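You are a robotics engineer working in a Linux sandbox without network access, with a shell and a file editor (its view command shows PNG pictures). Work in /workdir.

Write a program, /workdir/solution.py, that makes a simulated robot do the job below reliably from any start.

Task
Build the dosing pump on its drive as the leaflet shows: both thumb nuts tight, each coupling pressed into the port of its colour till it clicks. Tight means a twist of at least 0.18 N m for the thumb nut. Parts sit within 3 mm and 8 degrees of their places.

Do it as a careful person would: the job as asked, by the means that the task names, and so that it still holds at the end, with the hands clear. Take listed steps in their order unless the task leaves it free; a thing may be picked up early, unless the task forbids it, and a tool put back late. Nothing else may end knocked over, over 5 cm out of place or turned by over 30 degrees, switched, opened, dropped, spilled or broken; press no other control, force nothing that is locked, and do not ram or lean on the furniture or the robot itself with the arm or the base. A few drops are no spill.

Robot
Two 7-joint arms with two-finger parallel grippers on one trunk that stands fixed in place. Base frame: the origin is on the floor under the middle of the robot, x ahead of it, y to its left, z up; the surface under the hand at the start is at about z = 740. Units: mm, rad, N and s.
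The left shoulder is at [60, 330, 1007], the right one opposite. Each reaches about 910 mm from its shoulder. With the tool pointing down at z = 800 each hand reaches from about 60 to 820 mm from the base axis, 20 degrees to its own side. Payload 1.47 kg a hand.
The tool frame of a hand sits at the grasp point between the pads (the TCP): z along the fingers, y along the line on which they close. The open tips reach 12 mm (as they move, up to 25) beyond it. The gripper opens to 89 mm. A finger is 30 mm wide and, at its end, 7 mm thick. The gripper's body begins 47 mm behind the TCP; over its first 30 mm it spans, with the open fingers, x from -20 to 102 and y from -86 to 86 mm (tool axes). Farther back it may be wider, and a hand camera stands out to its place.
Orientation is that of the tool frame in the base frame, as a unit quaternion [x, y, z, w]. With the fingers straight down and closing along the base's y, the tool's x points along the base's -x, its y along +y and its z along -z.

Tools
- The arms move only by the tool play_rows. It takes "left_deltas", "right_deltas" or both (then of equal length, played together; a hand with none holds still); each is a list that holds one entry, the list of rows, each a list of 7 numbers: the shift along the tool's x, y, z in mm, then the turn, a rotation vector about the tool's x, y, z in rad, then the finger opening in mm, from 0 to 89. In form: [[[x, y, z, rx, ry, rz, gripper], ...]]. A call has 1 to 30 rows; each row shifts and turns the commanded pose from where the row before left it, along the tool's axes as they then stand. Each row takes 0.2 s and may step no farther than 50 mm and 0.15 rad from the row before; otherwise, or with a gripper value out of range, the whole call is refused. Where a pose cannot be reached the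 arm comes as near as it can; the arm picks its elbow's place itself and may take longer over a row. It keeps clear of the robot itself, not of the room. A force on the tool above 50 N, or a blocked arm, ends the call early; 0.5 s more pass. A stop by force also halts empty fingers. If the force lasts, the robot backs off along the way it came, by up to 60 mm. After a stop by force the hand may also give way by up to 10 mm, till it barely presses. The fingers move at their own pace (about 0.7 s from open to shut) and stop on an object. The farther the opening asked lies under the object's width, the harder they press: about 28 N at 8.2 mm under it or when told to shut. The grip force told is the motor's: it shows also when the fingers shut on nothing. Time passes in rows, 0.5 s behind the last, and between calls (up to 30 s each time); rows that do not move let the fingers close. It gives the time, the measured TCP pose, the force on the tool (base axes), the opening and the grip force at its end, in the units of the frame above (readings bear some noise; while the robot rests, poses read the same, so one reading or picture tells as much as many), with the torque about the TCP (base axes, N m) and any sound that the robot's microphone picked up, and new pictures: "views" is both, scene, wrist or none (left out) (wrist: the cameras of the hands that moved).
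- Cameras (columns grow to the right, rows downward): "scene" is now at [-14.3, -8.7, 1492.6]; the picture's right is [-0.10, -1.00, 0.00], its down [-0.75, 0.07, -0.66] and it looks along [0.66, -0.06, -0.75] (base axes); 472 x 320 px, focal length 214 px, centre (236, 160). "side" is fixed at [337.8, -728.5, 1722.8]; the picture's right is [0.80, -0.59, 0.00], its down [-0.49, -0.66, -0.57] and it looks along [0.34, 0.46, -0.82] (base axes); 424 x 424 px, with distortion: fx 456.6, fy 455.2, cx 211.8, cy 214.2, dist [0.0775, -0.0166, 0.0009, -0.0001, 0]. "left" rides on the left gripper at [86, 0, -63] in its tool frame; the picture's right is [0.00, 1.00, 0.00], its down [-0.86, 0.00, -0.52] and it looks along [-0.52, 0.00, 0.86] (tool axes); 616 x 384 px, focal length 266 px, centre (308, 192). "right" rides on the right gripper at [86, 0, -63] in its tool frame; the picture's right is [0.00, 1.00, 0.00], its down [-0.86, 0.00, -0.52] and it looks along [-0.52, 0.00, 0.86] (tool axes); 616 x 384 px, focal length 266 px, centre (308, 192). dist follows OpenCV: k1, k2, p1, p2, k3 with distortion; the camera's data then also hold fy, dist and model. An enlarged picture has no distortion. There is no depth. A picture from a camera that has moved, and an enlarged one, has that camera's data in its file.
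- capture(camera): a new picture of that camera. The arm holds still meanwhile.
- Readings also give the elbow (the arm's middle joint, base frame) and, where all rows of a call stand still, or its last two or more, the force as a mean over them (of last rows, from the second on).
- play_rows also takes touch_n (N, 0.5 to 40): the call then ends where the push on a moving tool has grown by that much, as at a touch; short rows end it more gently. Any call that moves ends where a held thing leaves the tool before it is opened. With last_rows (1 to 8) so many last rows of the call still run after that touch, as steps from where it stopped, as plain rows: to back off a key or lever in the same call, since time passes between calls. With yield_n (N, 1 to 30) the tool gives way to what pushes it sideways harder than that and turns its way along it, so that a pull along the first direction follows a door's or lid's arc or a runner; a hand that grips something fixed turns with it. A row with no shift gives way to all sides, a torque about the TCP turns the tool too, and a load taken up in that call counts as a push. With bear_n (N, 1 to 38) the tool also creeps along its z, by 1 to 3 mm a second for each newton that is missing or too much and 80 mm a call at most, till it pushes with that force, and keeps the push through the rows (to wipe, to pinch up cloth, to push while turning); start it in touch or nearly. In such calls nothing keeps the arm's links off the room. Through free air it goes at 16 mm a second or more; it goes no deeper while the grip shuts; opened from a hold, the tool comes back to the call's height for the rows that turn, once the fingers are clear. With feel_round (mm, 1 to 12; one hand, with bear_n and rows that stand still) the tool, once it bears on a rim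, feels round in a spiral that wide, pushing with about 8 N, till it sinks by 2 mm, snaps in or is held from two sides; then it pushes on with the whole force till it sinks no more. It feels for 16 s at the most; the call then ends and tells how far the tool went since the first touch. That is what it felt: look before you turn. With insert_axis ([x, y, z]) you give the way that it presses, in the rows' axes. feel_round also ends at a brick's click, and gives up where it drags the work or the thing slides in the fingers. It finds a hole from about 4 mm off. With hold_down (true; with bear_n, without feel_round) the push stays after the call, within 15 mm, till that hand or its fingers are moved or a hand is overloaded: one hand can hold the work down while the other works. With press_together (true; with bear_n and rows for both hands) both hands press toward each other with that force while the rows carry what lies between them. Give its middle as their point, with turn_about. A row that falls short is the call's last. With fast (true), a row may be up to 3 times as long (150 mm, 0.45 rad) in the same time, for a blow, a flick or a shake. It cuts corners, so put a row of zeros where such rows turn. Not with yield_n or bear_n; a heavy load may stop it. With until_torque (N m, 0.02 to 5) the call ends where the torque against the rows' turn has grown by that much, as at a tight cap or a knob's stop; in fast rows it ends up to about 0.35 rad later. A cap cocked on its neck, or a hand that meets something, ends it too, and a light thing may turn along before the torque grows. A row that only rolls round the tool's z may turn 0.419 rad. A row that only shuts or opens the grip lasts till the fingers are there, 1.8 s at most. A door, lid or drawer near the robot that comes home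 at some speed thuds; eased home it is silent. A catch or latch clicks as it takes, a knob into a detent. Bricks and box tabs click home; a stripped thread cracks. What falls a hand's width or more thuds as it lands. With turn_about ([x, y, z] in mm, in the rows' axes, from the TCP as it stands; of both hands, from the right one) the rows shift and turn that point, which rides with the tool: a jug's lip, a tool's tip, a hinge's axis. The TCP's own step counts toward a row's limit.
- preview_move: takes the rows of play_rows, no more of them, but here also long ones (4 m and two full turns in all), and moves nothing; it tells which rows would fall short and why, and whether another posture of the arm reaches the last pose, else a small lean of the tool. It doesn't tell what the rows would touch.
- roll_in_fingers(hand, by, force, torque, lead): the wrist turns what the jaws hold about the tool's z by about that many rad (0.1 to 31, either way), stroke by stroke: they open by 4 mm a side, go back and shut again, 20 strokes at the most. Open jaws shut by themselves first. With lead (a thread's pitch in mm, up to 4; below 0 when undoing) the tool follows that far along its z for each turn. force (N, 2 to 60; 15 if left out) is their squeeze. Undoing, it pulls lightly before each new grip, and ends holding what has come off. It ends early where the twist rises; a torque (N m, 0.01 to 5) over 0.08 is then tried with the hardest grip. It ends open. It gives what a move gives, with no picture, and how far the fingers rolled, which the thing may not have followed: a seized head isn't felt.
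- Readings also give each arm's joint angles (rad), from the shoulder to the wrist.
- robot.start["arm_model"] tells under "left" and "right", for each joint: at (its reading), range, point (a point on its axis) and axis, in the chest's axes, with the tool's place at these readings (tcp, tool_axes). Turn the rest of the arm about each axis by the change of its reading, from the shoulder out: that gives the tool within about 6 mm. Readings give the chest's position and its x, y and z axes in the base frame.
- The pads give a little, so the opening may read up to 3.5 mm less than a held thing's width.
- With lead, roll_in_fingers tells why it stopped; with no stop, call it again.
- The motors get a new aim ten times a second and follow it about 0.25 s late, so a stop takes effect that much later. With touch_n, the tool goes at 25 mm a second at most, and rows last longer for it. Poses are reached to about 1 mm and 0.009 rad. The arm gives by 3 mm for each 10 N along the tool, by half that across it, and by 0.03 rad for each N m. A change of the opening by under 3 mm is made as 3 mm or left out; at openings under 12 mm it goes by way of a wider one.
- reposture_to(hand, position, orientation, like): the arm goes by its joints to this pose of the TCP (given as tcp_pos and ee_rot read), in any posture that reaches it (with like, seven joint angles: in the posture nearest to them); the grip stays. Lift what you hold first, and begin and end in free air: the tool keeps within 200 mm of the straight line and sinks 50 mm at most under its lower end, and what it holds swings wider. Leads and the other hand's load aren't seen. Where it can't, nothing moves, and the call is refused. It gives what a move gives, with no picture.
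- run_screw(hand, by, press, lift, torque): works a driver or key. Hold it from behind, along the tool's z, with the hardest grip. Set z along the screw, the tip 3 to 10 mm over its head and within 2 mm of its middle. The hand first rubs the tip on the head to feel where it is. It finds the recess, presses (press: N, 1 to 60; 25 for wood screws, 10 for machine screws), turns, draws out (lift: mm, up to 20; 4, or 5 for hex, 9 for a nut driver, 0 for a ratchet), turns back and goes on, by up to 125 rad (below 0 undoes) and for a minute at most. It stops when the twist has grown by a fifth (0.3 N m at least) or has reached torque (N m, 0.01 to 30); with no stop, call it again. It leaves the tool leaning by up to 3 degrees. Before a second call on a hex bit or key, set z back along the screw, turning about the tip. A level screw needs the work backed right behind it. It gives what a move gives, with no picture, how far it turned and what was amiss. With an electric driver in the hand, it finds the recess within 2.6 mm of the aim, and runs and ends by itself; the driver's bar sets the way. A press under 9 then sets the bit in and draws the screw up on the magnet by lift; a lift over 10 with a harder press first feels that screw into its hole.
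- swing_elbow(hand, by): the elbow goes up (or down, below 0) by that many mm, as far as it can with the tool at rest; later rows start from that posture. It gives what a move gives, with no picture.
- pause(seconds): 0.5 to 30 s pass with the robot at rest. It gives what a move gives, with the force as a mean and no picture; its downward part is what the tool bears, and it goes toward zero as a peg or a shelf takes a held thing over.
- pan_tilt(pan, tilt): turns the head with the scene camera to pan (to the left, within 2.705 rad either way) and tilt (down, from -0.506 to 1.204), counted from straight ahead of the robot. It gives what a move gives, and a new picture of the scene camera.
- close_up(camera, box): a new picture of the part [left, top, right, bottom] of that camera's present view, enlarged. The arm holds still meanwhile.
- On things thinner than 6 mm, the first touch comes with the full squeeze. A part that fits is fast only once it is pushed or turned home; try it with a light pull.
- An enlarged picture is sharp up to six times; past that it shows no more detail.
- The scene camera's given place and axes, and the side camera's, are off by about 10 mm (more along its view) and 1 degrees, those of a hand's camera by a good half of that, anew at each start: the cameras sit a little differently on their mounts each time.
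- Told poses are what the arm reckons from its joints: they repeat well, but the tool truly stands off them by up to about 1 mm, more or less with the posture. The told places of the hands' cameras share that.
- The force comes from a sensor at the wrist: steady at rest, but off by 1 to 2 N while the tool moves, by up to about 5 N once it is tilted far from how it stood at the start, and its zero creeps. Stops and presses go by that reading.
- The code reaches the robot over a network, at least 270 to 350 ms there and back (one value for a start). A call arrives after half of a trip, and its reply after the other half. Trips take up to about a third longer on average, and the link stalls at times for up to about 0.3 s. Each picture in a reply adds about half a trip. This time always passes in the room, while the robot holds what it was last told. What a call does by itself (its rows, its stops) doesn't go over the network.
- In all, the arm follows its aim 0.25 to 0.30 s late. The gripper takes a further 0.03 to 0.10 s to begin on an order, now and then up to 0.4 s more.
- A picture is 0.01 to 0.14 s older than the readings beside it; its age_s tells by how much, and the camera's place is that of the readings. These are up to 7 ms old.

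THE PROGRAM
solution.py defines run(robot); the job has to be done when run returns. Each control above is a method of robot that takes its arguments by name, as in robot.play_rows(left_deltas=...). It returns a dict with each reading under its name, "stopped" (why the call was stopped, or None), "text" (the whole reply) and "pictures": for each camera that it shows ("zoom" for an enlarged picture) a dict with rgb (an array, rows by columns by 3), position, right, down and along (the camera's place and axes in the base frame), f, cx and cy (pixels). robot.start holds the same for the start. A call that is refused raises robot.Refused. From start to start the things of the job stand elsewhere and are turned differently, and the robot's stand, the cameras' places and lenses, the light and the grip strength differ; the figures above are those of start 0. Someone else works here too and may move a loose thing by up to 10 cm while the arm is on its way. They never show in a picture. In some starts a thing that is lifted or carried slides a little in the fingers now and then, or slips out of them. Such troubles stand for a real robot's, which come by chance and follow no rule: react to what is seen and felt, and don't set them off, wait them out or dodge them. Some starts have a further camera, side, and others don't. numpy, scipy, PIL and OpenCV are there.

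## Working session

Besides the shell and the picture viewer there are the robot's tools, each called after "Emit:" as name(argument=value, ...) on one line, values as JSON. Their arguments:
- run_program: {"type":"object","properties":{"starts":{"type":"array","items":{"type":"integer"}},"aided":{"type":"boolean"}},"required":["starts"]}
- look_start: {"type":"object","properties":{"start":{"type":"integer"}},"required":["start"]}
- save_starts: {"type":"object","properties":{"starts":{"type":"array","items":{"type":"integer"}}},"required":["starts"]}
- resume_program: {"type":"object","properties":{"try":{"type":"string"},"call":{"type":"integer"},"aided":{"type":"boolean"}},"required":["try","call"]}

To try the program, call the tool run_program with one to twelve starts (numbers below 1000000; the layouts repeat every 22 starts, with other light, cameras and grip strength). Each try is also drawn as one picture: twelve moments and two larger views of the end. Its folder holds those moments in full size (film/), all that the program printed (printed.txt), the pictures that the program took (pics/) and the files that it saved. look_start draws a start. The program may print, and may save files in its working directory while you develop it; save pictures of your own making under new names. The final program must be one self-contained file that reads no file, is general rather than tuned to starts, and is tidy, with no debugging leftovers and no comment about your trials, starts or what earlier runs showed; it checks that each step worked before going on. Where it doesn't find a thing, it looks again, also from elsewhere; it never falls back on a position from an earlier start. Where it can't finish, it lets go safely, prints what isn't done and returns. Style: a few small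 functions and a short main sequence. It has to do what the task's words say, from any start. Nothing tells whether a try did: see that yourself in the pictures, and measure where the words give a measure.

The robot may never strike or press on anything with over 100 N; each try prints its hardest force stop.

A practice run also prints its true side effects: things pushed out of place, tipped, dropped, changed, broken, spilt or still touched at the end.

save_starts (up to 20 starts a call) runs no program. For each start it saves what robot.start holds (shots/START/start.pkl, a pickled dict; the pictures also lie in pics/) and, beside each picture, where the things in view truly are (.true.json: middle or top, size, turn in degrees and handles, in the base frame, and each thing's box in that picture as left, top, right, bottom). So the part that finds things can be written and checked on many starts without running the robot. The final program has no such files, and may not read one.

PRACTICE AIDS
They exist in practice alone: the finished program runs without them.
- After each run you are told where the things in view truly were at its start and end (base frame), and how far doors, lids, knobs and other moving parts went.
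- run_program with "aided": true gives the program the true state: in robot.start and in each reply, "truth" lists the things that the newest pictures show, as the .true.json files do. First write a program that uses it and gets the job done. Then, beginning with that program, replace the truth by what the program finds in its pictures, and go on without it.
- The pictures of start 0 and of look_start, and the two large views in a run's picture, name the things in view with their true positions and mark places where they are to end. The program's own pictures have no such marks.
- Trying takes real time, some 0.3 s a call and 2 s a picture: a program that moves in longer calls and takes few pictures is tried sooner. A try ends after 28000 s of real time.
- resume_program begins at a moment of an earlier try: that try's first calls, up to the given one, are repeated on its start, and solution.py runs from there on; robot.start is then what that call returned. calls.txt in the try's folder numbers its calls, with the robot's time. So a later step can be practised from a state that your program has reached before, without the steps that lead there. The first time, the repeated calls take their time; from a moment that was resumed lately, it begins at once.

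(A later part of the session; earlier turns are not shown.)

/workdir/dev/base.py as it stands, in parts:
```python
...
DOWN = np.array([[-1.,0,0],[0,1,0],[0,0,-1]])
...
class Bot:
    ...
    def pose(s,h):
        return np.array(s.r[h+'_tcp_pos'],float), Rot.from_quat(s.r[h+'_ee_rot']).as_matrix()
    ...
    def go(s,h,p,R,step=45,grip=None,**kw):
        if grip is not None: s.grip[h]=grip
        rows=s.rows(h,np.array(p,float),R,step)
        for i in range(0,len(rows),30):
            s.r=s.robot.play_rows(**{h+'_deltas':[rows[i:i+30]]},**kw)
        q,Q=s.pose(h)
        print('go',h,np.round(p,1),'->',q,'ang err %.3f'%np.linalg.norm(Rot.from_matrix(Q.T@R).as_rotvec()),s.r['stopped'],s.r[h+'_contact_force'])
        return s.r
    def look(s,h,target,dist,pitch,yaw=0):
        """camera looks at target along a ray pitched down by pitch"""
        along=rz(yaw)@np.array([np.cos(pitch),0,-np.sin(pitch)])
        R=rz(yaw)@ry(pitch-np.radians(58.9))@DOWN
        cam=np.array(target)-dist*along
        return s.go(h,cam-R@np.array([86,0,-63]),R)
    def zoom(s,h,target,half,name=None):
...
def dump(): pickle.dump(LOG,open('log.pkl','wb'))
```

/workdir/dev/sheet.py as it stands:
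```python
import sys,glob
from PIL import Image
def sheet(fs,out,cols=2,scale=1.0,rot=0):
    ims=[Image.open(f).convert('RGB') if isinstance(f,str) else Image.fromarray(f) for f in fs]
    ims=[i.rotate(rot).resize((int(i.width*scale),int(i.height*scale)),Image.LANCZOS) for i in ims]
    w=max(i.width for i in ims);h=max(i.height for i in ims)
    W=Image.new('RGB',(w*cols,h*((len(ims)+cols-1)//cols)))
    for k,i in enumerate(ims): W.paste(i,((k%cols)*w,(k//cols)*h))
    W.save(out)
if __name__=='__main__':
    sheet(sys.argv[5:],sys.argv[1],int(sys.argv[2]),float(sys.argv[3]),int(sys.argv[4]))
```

View /tmp/a.png

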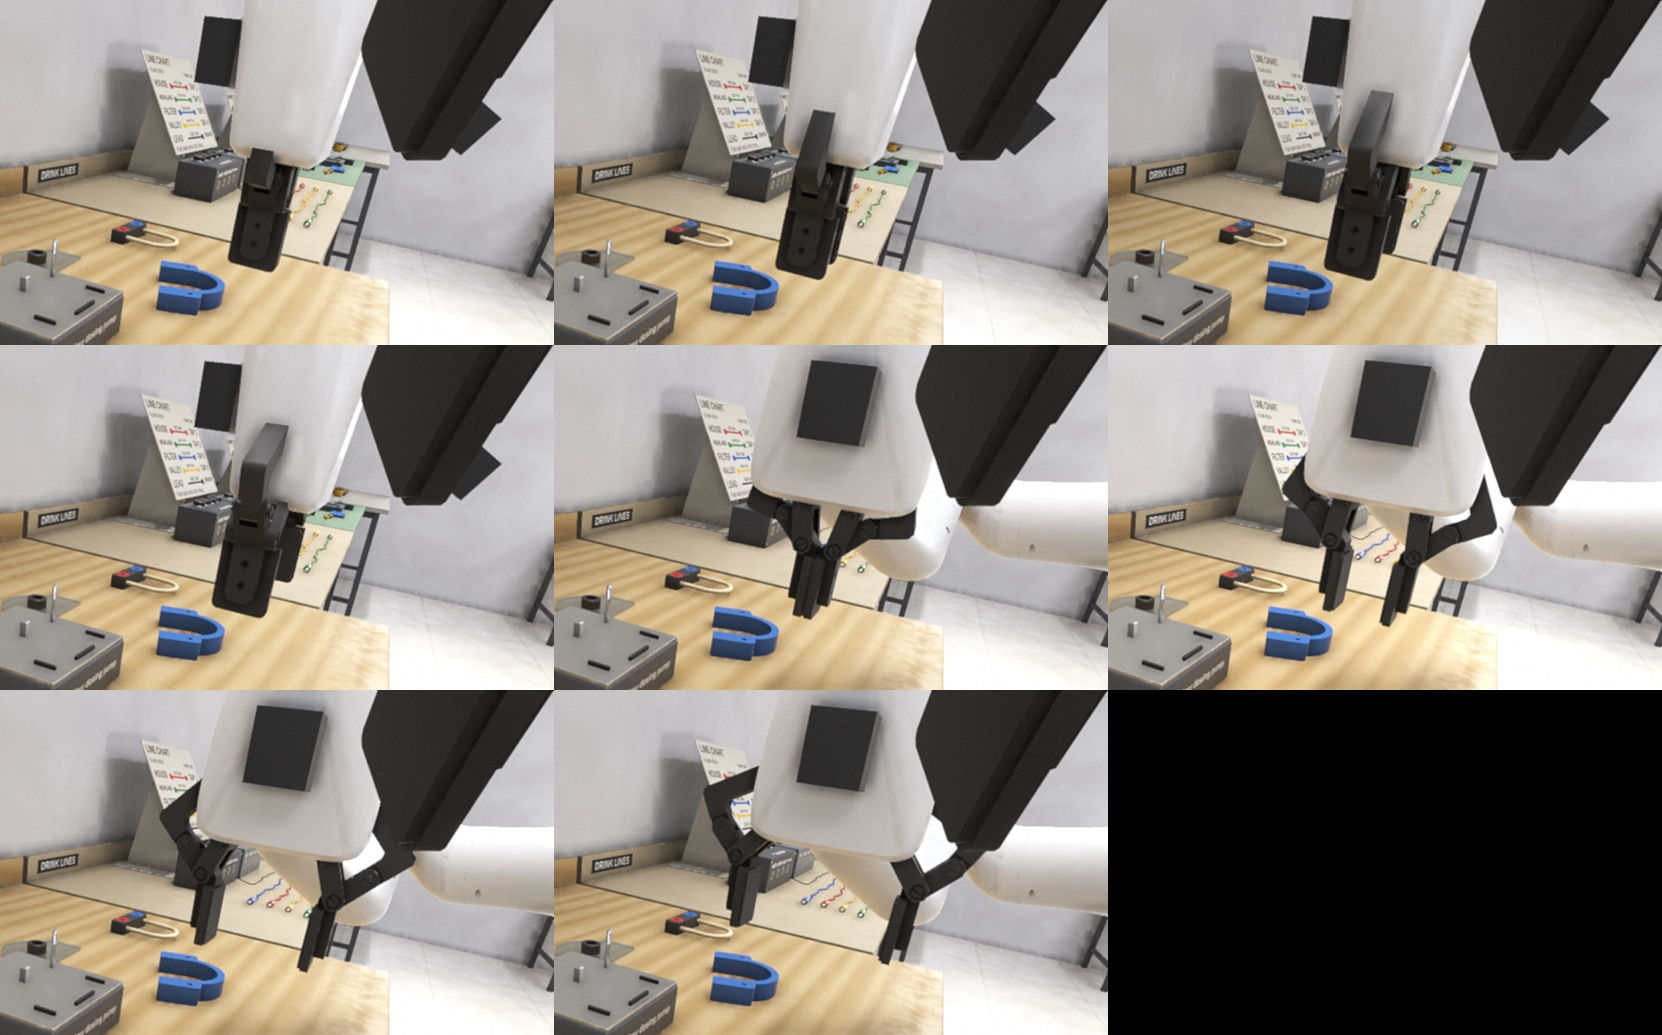

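View /tmp/b.png

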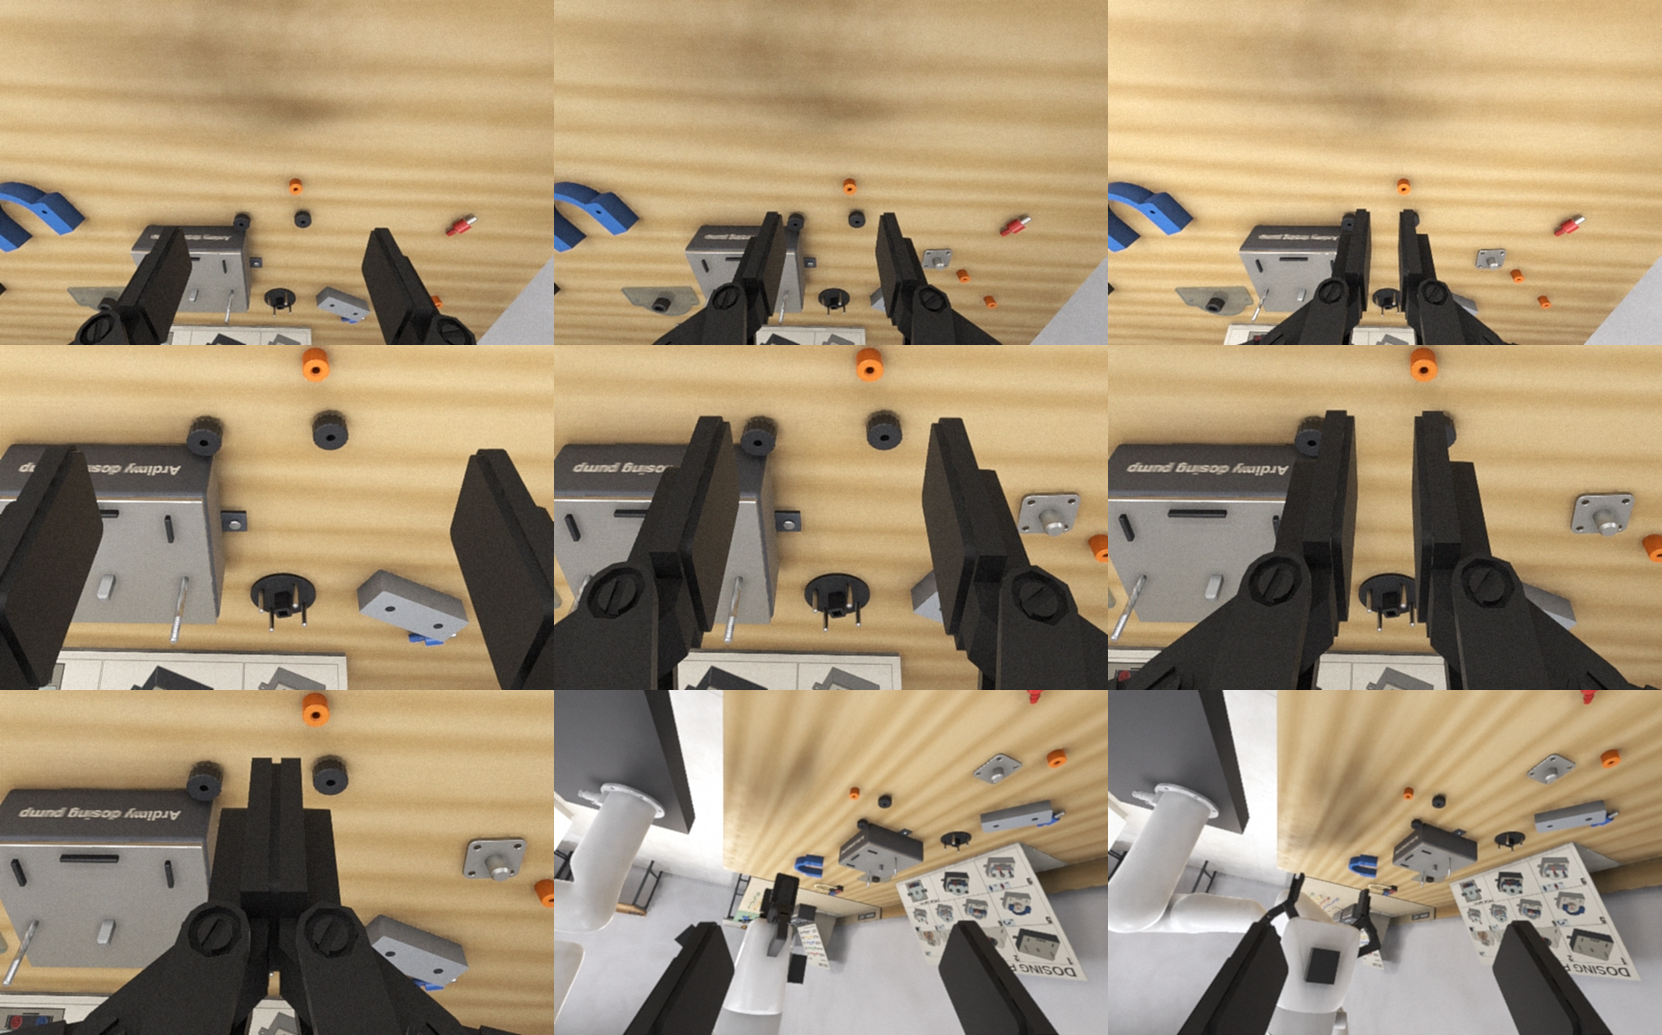

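```bash
cd /workdir; cat dev/base.py > solution.py; cat >> solution.py <<'EOF'
def run(robot):
    b=Bot(robot)
    d=np.radians
    rng=np.random.default_rng(0)
    b.go('left',[350,400,1000],DOWN,grip=89)
    b.go('right',[660,-180,900],DOWN,grip=30)
    acc=np.zeros(3)
    p0=b.pose('right')[0]
    def step(st,**kw):
        nonlocal acc
        b.r=robot.play_rows(right_deltas=[[list(map(float,s))+[0,0,0,30] for s in st]],**kw)
        acc+=np.sum(st,axis=0)
        p,R=b.pose('right')
        print(np.round(acc,2),'err',np.round(DOWN.T@(p-p0)-acc,1),np.round(1000*Rot.from_matrix(DOWN.T@R).as_rotvec()),b.r['right_joint angles'])
    for ax in (0,1):
        for sg in (1,-1):
            for k in range(10): step([np.eye(3)[ax]*0.3*sg])
    print('away and back')
    for k in range(6): step([[0,0,-10],[0,0,0],[0,0,10]])
    for k in range(6): step([[0,10,0],[0,0,0],[0,-10,0]])
    for k in range(6): step([[0,-10,0],[0,0,0],[0,10,0]])
    print('down slowly')
    for k in range(10): step([[0,0,1]]*3)
    print('random')
    for k in range(15): step([rng.normal(size=3)*4])
    b.go('right',[660,-180,950],DOWN,grip=89)
    t=[660,-180,795]
    k=0
    for pitch,yaw,dist in ((59,0,200),(59,50,200),(59,-50,200),(59,-100,200),(59,-160,200),(40,0,230),(40,30,230),(80,0,230),(59,0,160),(59,0,330),(70,-90,240),(59,100,200)):
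        b.look('right',t,dist,d(pitch),d(yaw)); b.zoom('right',t,95,f'drive{k}'); k+=1
    b.look('right',t,200,d(59),0)
    for nm,tt in (('shaft',[675,-180,803]),('studL',[675,-122,820]),('studR',[675,-238,820])):
        for j,(pitch,yaw) in enumerate(((20,20),(50,0))):
            b.look('right',tt,230,d(pitch),d(yaw)); b.zoom('right',tt,32,f'{nm}{j}')
    b.go('right',[400,-450,1000],DOWN,grip=89)
    for pitch,yaw,dist in ((40,-30,260),(35,-60,260),(45,-40,300),(30,-10,280)):
        b.look('left',t,dist,d(pitch),d(yaw)); b.zoom('left',t,95,f'drive{k}'); k+=1
    dump()
EOF
```

```text
(no output)
```

Emit:
run_program(starts=[0])

```text
start 0: the program ran to its end; ended at 188 s after 132 calls; force stops 0; side effects: none; picture: runs/008_start0/film.png
truly, at the start (base frame, mm): pump rotor middle [767.0, -26.0, 753.0], turned 16.0 degrees; pump roller middle [493.0, -6.0, 748.0], turned -146.0 degrees; pump roller middle [762.0, 278.0, 748.0], turned 8.0 degrees; pump roller middle [684.0, 204.0, 748.0], turned -94.0 degrees; rotor plate middle [647.0, 151.0, 750.0], turned -177.0 degrees; pump housing middle [541.0, -414.0, 753.0], turned 110.0 degrees; tube cassette middle [692.0, -618.0, 752.0], turned 88.0 degrees; pump cover middle [785.0, -371.0, 750.0], turned -88.0 degrees; thumb nut middle [556.0, -85.0, 749.0], turned 77.0 degrees; thumb nut middle [550.0, 7.0, 749.0], turned -37.0 degrees; inlet coupling middle [824.0, 126.0, 748.0], turned -76.0 degrees; outlet coupling middle [564.0, 249.0, 748.0], turned -39.0 degrees; coupling holder middle [769.0, 97.0, 751.0], turned -120.0 degrees
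truly, at the end (base frame, mm): pump rotor middle [767.0, -26.0, 753.0], turned 16.0 degrees; pump roller middle [493.0, -6.0, 748.0], turned -146.0 degrees; pump roller middle [762.0, 278.0, 748.0], turned 8.0 degrees; pump roller middle [684.0, 204.0, 748.0], turned -94.0 degrees; rotor plate middle [647.0, 151.0, 750.0], turned -177.0 degrees; pump housing middle [541.0, -414.0, 753.0], turned 110.0 degrees; tube cassette middle [692.0, -618.0, 752.0], turned 88.0 degrees; pump cover middle [785.0, -371.0, 750.0], turned -88.0 degrees; thumb nut middle [556.0, -85.0, 749.0], turned 77.0 degrees; thumb nut middle [550.0, 7.0, 749.0], turned -37.0 degrees; inlet coupling middle [824.0, 126.0, 748.0], turned -76.0 degrees; outlet coupling middle [564.0, 249.0, 748.0], turned -39.0 degrees; coupling holder middle [769.0, 97.0, 751.0], turned -120.0 degrees; leaflet middle [967.0, -169.0, 873.0], turned -91.0 degrees
2.] [0.518, 0.632, -0.382, 1.497, 0.257, 1.063, -3.065]
[ 2.75 -6.78 34.94] err [0.5 0.4 1.1] [ 0.  2. -2.] [0.529, 0.616, -0.382, 1.527, 0.251, 1.049, -3.058]
go right [ 660 -180  950] -> [ 659.6 -180.7  950. ] ang err 0.006 None [0.2, -0.2, -0.5]
go right [ 642.9 -180.   903.3] -> [ 642.6 -178.8  903.3] ang err 0.006 None [-0.1, -0.1, 0.2]
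go right [ 649.  -193.1  903.3] -> [ 647.9 -190.1  903.4] ang err 0.087 None [0.5, 0.1, 0.0]
go right [ 649.  -166.9  903.3] -> [ 650.  -168.8  903.9] ang err 0.001 None [0.5, 0.2, 0.2]
go right [ 663.  -163.1  903.3] -> [ 662.8 -163.7  903.1] ang err 0.003 None [-0.1, -0.4, 0.0]
go right [ 676.1 -174.1  903.3] -> [ 675.9 -173.8  902.9] ang err 0.004 None [0.1, 0.3, -0.1]
go right [ 585.6 -180.   911.1] -> [ 585.6 -181.   911.2] ang err 0.006 None [0.4, -0.6, -0.2]
go right [ 595.6 -217.2  911.1] -> [ 595.6 -216.8  911.2] ang err 0.003 None [0.0, 0.2, 0.1]
go right [ 677.6 -180.   931.8] -> [ 667.8 -183.7  928.6] ang err 0.098 None [0.5, 0.2, -0.5]
go right [ 663.5 -180.   869. ] -> [ 663.4 -179.7  869.5] ang err 0.007 None [0.0, 0.3, 0.1]
go right [ 575.9 -180.  1014.7] -> [ 576.3 -181.3 1013.1] ang err 0.005 None [0.3, -0.1, -0.1]
go right [ 660.  -170.2  942.1] -> [ 658.8 -170.1  943.3] ang err 0.004 None [0.2, -0.3, -0.1]
go right [ 663.  -196.9  903.3] -> [ 663.5 -196.7  903.2] ang err 0.002 None [0.2, 0.1, -0.1]
go right [ 642.9 -180.   903.3] -> [ 643.2 -181.3  904.3] ang err 0.007 None [0.1, -0.4, -0.1]
go right [ 572.  -217.5  886.6] -> [ 571.6 -217.1  886.3] ang err 0.002 None [-0.1, -0.4, 0.2]
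go right [ 621.9 -180.   930.3] -> [ 621.9 -179.8  930. ] ang err 0.006 None [0.5, -0.3, -0.1]
go right [ 572.  -159.5  903.6] -> [ 571.5 -159.4  903.8] ang err 0.004 None [-0.1, 0.1, 0.3]
go right [ 621.9 -122.   947.3] -> [ 622.4 -121.9  947.3] ang err 0.005 None [0.2, -0.2, 0.1]
go right [ 572.  -275.5  903.6] -> [ 572.  -275.5  902.2] ang err 0.006 None [-0.1, -0.2, 0.1]
go right [ 621.9 -238.   947.3] -> [ 621.8 -237.2  947.4] ang err 0.005 None [0.1, 0.2, -0.4]
go right [ 400 -450 1000] -> [ 400.1 -450.7 1000. ] ang err 0.002 None [0.1, 0.3, -0.3]
go left [ 575.6 -131.3  930.4] -> [ 573.5 -132.2  929.5] ang err 0.005 None [-1.8, -0.3, -0.5]
go left [605.6 -85.8 921.4] -> [604.7 -85.8 921.6] ang err 0.005 None [-2.1, 0.4, -0.8]
go left [ 573.  -107.   966.6] -> [ 574.3 -106.1  966.4] ang err 0.003 None [-0.9, 0.8, -0.7]
go left [ 525.3 -156.3  921.4] -> [ 524.4 -156.8  921.6] ang err 0.003 None [-1.2, -0.6, -0.3]
```

```bash
cd /workdir; R=runs/008_start0; grep -v "^go " $R/printed.txt; python3 dev/sheet.py /tmp/a.png 3 0.9 180 $R/v_shaft?.png $R/v_studL?.png $R/v_studR?.png $R/v_drive{4,9,13}.png
```

```text
[0.3 0.  0. ] err [0.2 0.7 1.3] [ 0.  2. -2.] [0.586, 0.607, -0.461, 1.454, 0.283, 1.147, -3.063]
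[0.6 0.  0. ] err [-0.2  0.7  1.3] [ 0.  2. -2.] [0.586, 0.609, -0.461, 1.454, 0.283, 1.147, -3.063]
[0.9 0.  0. ] err [0.9 0.5 1.2] [ 0.  2. -2.] [0.588, 0.604, -0.461, 1.461, 0.283, 1.143, -3.061]
[1.2 0.  0. ] err [0.4 0.5 1. ] [ 0.  2. -2.] [0.588, 0.604, -0.461, 1.459, 0.283, 1.145, -3.061]
[1.5 0.  0. ] err [0.1 0.5 1.1] [ 0.  2. -2.] [0.588, 0.604, -0.461, 1.459, 0.283, 1.143, -3.061]
[1.8 0.  0. ] err [0.9 0.7 1.2] [ 0.  2. -2.] [0.59, 0.6, -0.461, 1.466, 0.281, 1.141, -3.061]
[2.1 0.  0. ] err [0.4 0.7 1.1] [ 0.  2. -2.] [0.59, 0.6, -0.461, 1.464, 0.281, 1.141, -3.061]
[2.4 0.  0. ] err [0.1 0.7 1.1] [ 0.  2. -2.] [0.59, 0.6, -0.461, 1.464, 0.281, 1.141, -3.061]
[2.7 0.  0. ] err [ 0.8 -0.2  1.1] [ 0.  0. -2.] [0.592, 0.597, -0.463, 1.473, 0.281, 1.138, -3.061]
[3. 0. 0.] err [ 0.6 -0.1  1.1] [ 0.  2. -2.] [0.592, 0.597, -0.463, 1.473, 0.279, 1.14, -3.061]
[2.7 0.  0. ] err [ 0.9 -0.1  1.1] [ 0.  2. -2.] [0.592, 0.597, -0.463, 1.473, 0.279, 1.14, -3.061]
[2.4 0.  0. ] err [0.2 0.8 1. ] [ 0.  2. -2.] [0.59, 0.6, -0.461, 1.466, 0.281, 1.141, -3.061]
[2.1 0.  0. ] err [0.5 0.8 1. ] [ 0.  2. -2.] [0.59, 0.6, -0.461, 1.466, 0.281, 1.141, -3.061]
[1.8 0.  0. ] err [0.8 0.8 1. ] [ 0.  2. -2.] [0.59, 0.6, -0.461, 1.466, 0.281, 1.141, -3.061]
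[1.5 0.  0. ] err [1.1 0.8 1. ] [ 0.  2. -2.] [0.59, 0.6, -0.461, 1.466, 0.281, 1.141, -3.061]
[1.2 0.  0. ] err [0.4 0.8 1. ] [ 0.  0. -2.] [0.588, 0.604, -0.459, 1.459, 0.281, 1.143, -3.061]
[0.9 0.  0. ] err [0.8 0.8 1. ] [ 0.  2. -2.] [0.588, 0.604, -0.459, 1.461, 0.281, 1.143, -3.061]
[0.6 0.  0. ] err [1.1 0.8 1. ] [ 0.  2. -2.] [0.588, 0.604, -0.459, 1.461, 0.281, 1.143, -3.061]
[0.3 0.  0. ] err [0.3 0.6 0.9] [-2.  0. -2.] [0.585, 0.607, -0.459, 1.454, 0.283, 1.147, -3.061]
[-0.  0.  0.] err [0.7 0.6 1. ] [ 0.  2. -2.] [0.585, 0.607, -0.459, 1.454, 0.283, 1.145, -3.061]
[-0.   0.3  0. ] err [0.7 0.3 1. ] [ 0.  2. -2.] [0.585, 0.607, -0.459, 1.454, 0.283, 1.145, -3.061]
[-0.   0.6  0. ] err [ 0.7 -0.   1. ] [ 0.  2. -2.] [0.585, 0.607, -0.459, 1.454, 0.283, 1.145, -3.061]
[-0.   0.9  0. ] err [0.4 0.6 0.9] [ 0.  0. -2.] [0.586, 0.609, -0.457, 1.452, 0.283, 1.147, -3.06]
[-0.   1.2  0. ] err [0.4 0.1 1. ] [ 0.  2. -2.] [0.586, 0.609, -0.457, 1.452, 0.283, 1.147, -3.06]
[-0.   1.5  0. ] err [ 0.4 -0.2  1. ] [ 0.  2. -2.] [0.586, 0.609, -0.457, 1.452, 0.283, 1.147, -3.06]
[-0.   1.8  0. ] err [0.5 0.7 1. ] [ 0.  2. -2.] [0.586, 0.609, -0.457, 1.45, 0.283, 1.147, -3.058]
[-0.   2.1  0. ] err [0.5 0.2 1.1] [ 0.  2. -2.] [0.586, 0.609, -0.457, 1.45, 0.283, 1.147, -3.058]
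[-0.   2.4  0. ] err [ 0.5 -0.1  1.1] [ 0.  2. -2.] [0.586, 0.609, -0.457, 1.45, 0.283, 1.147, -3.058]
[-0.   2.7  0. ] err [ 0.5 -0.4  1.1] [ 0.  2. -2.] [0.586, 0.609, -0.457, 1.45, 0.283, 1.147, -3.058]
[-0.  3.  0.] err [0.3 0.6 1. ] [ 0.  2. -2.] [0.586, 0.611, -0.457, 1.449, 0.283, 1.148, -3.056]
[-0.   2.7  0. ] err [0.3 0.8 0.9] [ 0.  2. -2.] [0.586, 0.611, -0.457, 1.449, 0.283, 1.148, -3.056]
[-0.   2.4  0. ] err [ 0.2 -0.1  1.1] [ 0.  2. -2.] [0.586, 0.609, -0.457, 1.45, 0.281, 1.147, -3.058]
[-0.   2.1  0. ] err [0.2 0.4 1. ] [ 0.  2. -2.] [0.586, 0.609, -0.457, 1.45, 0.281, 1.147, -3.058]
[-0.   1.8  0. ] err [0.2 0.7 1. ] [ 0.  2. -2.] [0.586, 0.609, -0.457, 1.45, 0.281, 1.147, -3.058]
[-0.   1.5  0. ] err [0.2 1.  1. ] [ 0.  2. -2.] [0.586, 0.609, -0.457, 1.45, 0.281, 1.147, -3.058]
[-0.   1.2  0. ] err [ 0.4 -0.   1. ] [ 0.  2. -2.] [0.585, 0.609, -0.457, 1.452, 0.281, 1.147, -3.06]
[-0.   0.9  0. ] err [0.4 0.4 1. ] [ 0.  2. -2.] [0.585, 0.609, -0.457, 1.452, 0.281, 1.147, -3.06]
[-0.   0.6  0. ] err [0.4 0.7 1. ] [ 0.  2. -2.] [0.585, 0.609, -0.457, 1.452, 0.281, 1.147, -3.06]
[-0.   0.3  0. ] err [ 0.4 -0.1  1.1] [ 0.  2. -2.] [0.583, 0.607, -0.457, 1.454, 0.281, 1.145, -3.061]
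[-0. -0.  0.] err [0.4 0.4 1. ] [ 0.  2. -2.] [0.583, 0.607, -0.457, 1.454, 0.281, 1.145, -3.061]
away and back
[-0. -0.  0.] err [0.3 0.1 0.7] [-2.  0. -2.] [0.578, 0.606, -0.45, 1.454, 0.276, 1.145, -3.06]
[-0. -0.  0.] err [ 0.6 -0.2  0.5] [ 0.  2. -2.] [0.574, 0.604, -0.445, 1.454, 0.272, 1.147, -3.058]
[-0. -0.  0.] err [1.  0.2 0.6] [-2.  0.  0.] [0.571, 0.602, -0.438, 1.456, 0.269, 1.143, -3.054]
[-0. -0.  0.] err [ 0.6 -0.2  0.9] [ 0.  2. -2.] [0.565, 0.602, -0.433, 1.456, 0.265, 1.143, -3.053]
[-0. -0.  0.] err [0.9 0.2 0.8] [ 0.  2. -2.] [0.562, 0.6, -0.426, 1.456, 0.26, 1.143, -3.051]
[-0. -0.  0.] err [0.2 0.8 0.4] [ 0.  0. -2.] [0.581, 0.607, -0.452, 1.452, 0.279, 1.147, -3.06]
[-0. -0.  0.] err [0.8 0.4 0.8] [-2.  2. -2.] [0.576, 0.604, -0.447, 1.456, 0.274, 1.145, -3.058]
[-0. -0.  0.] err [0.3 0.7 0.8] [-2.  2. -2.] [0.571, 0.604, -0.44, 1.452, 0.271, 1.145, -3.056]
[-0. -0.  0.] err [0.5 1.  1. ] [-2.  2. -2.] [0.567, 0.604, -0.435, 1.454, 0.267, 1.143, -3.053]
[-0. -0.  0.] err [0.5 0.5 1.1] [-2.  2. -2.] [0.564, 0.602, -0.428, 1.456, 0.264, 1.143, -3.051]
[-0. -0.  0.] err [0.7 0.7 0.9] [-2.  2. -2.] [0.588, 0.607, -0.463, 1.454, 0.284, 1.147, -3.063]
[-0. -0.  0.] err [0.8 0.9 1.2] [-2.  2. -2.] [0.583, 0.607, -0.456, 1.456, 0.281, 1.145, -3.061]
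[-0. -0.  0.] err [ 0.8 -0.4  0.7] [ 0.  0. -2.] [0.579, 0.604, -0.45, 1.457, 0.276, 1.143, -3.06]
[-0. -0.  0.] err [ 0.8 -0.1  0.6] [ 0.  0. -2.] [0.574, 0.604, -0.445, 1.457, 0.272, 1.143, -3.056]
[-0. -0.  0.] err [0.8 0.5 0.9] [ 0.  0. -2.] [0.571, 0.602, -0.438, 1.457, 0.267, 1.143, -3.053]
[-0. -0.  0.] err [0.9 0.3 0.5] [0. 0. 0.] [0.567, 0.6, -0.433, 1.457, 0.264, 1.143, -3.051]
[-0. -0.  0.] err [0.7 0.8 0.4] [ 0.  0. -2.] [0.562, 0.6, -0.426, 1.454, 0.26, 1.143, -3.047]
[-0. -0.  0.] err [0.9 0.6 0.9] [0. 2. 0.] [0.557, 0.599, -0.419, 1.456, 0.255, 1.141, -3.046]
down slowly
[-0. -0.  3.] err [0.8 0.6 1.2] [ 0.  2. -2.] [0.557, 0.602, -0.417, 1.461, 0.257, 1.134, -3.047]
[-0. -0.  6.] err [0.5 0.7 1. ] [ 0.  2. -2.] [0.555, 0.606, -0.415, 1.464, 0.258, 1.127, -3.049]
[-0. -0.  9.] err [0.5 0.5 1. ] [ 0.  2. -2.] [0.553, 0.609, -0.414, 1.468, 0.258, 1.121, -3.049]
[-0. -0. 12.] err [0.5 0.6 1.4] [ 0.  2. -2.] [0.553, 0.613, -0.412, 1.471, 0.26, 1.114, -3.049]
[-0. -0. 15.] err [0.2 0.6 1.4] [ 0.  2. -2.] [0.552, 0.614, -0.41, 1.475, 0.262, 1.107, -3.051]
[-0. -0. 18.] err [0.1 0.5 0.5] [ 0.  2. -2.] [0.552, 0.618, -0.408, 1.477, 0.262, 1.101, -3.051]
[-0. -0. 21.] err [0.3 0.2 1.1] [ 0.  2. -2.] [0.55, 0.621, -0.407, 1.482, 0.262, 1.093, -3.053]
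[-0. -0. 24.] err [0.2 0.4 0.9] [ 0.  2. -2.] [0.55, 0.623, -0.403, 1.485, 0.264, 1.087, -3.053]
[-0. -0. 27.] err [0.4 0.2 1. ] [ 0.  2. -2.] [0.548, 0.627, -0.401, 1.491, 0.264, 1.08, -3.053]
[-0. -0. 30.] err [0.4 0.2 1.5] [ 0.  2. -2.] [0.546, 0.63, -0.4, 1.494, 0.265, 1.072, -3.054]
random
[ 0.5  -0.53 32.56] err [0.6 0.6 0.6] [-2.  0. -2.] [0.548, 0.628, -0.4, 1.503, 0.265, 1.065, -3.054]
[ 0.92 -2.67 34.01] err [0.3 0.2 0.3] [-2.  0. -2.] [0.545, 0.627, -0.4, 1.51, 0.265, 1.059, -3.06]
[ 6.14  1.12 31.19] err [ 0.8 -0.   0.7] [0. 2. 0.] [0.557, 0.609, -0.4, 1.531, 0.258, 1.056, -3.047]
[ 1.08 -1.38 31.36] err [0.7 0.6 1.4] [-2.  2. -2.] [0.545, 0.625, -0.396, 1.506, 0.262, 1.065, -3.054]
[-8.22 -2.25 26.37] err [0.7 0.6 1.5] [-2.  2. -2.] [0.527, 0.649, -0.391, 1.449, 0.264, 1.094, -3.056]
[-11.15  -4.43  25.11] err [0.5 0.1 1.5] [-2.  2. -2.] [0.518, 0.656, -0.389, 1.433, 0.264, 1.105, -3.061]
[-9.51 -0.26 24.6 ] err [0.9 0.4 0.7] [ 0.  0. -2.] [0.525, 0.653, -0.387, 1.436, 0.262, 1.103, -3.051]
[-4.04 -2.92 26.  ] err [ 1.  -0.1  0.9] [ 0.  2. -2.] [0.531, 0.632, -0.389, 1.475, 0.257, 1.086, -3.054]
[-0.43 -2.54 23.03] err [ 0.7 -0.3  1.7] [ 0.  2. -2.] [0.536, 0.618, -0.391, 1.491, 0.253, 1.084, -3.051]
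[-4.11 -4.37 23.91] err [0.5 0.8 1.2] [-2.  0. -2.] [0.527, 0.63, -0.387, 1.471, 0.255, 1.091, -3.054]
[-8.15 -5.21 23.27] err [0.5 0.2 0.3] [-2.  2. -2.] [0.518, 0.642, -0.386, 1.449, 0.257, 1.101, -3.058]
[-5.99 -4.35 24.69] err [0.5 0.4 0.7] [ 0.  2. -2.] [0.522, 0.637, -0.386, 1.461, 0.255, 1.094, -3.054]
[-8.6  -4.87 27.83] err [0.6 0.9 0.9] [-2.  0. -2.] [0.517, 0.649, -0.382, 1.45, 0.258, 1.093, -3.056]
[-2.63 -9.91 33.88] err [0.4 0.9 1. ] [ 0.  2. -2.] [0.518, 0.632, -0.382, 1.497, 0.257, 1.063, -3.065]
[ 2.75 -6.78 34.94] err [0.5 0.4 1.1] [ 0.  2. -2.] [0.529, 0.616, -0.382, 1.527, 0.251, 1.049, -3.058]
```

View /tmp/a.png

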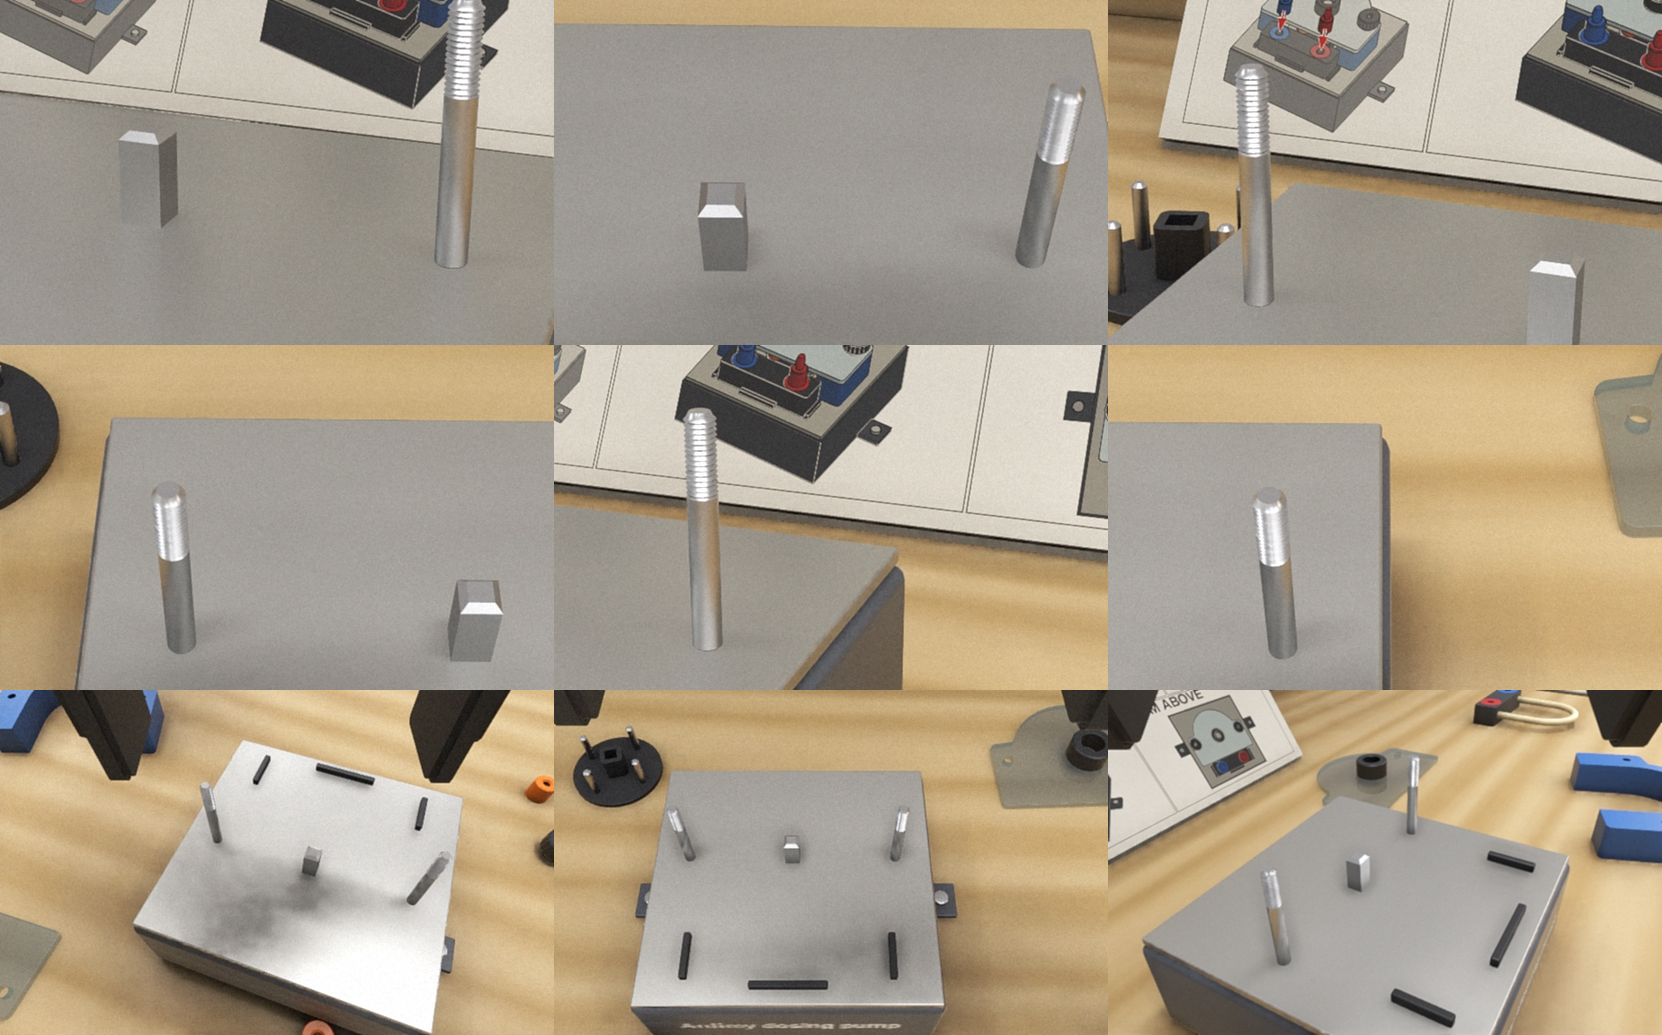

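```bash
cd /workdir; cat > dev/grid.py <<'EOF'
import cv2, numpy as np
def grid(rgb,s=2,step=50):
    im=cv2.resize(rgb,None,fx=s,fy=s,interpolation=cv2.INTER_CUBIC).copy()
    for x in range(0,rgb.shape[1],step):
        cv2.line(im,(x*s,0),(x*s,im.shape[0]),(0,255,0),1); cv2.putText(im,str(x),(x*s+2,12),0,0.45,(255,0,0),1)
    for y in range(0,rgb.shape[0],step):
        cv2.line(im,(0,y*s),(im.shape[1],y*s),(0,255,0),1); cv2.putText(im,str(y),(2,y*s+12),0,0.45,(255,0,0),1)
    return im
EOF
python3 - <<'EOF'
import pickle,sys,cv2,numpy as np
sys.path.insert(0,'dev')
from sheet import sheet
from grid import grid
L=pickle.load(open('runs/008_start0/log.pkl','rb'))
D={n:r['pictures']['zoom'] for n,h,r in L}
sheet([grid(D[n]['rgb']) for n in ('drive9','drive4')],'/tmp/a.png',1)
EOF
```

```text
(no output)
```

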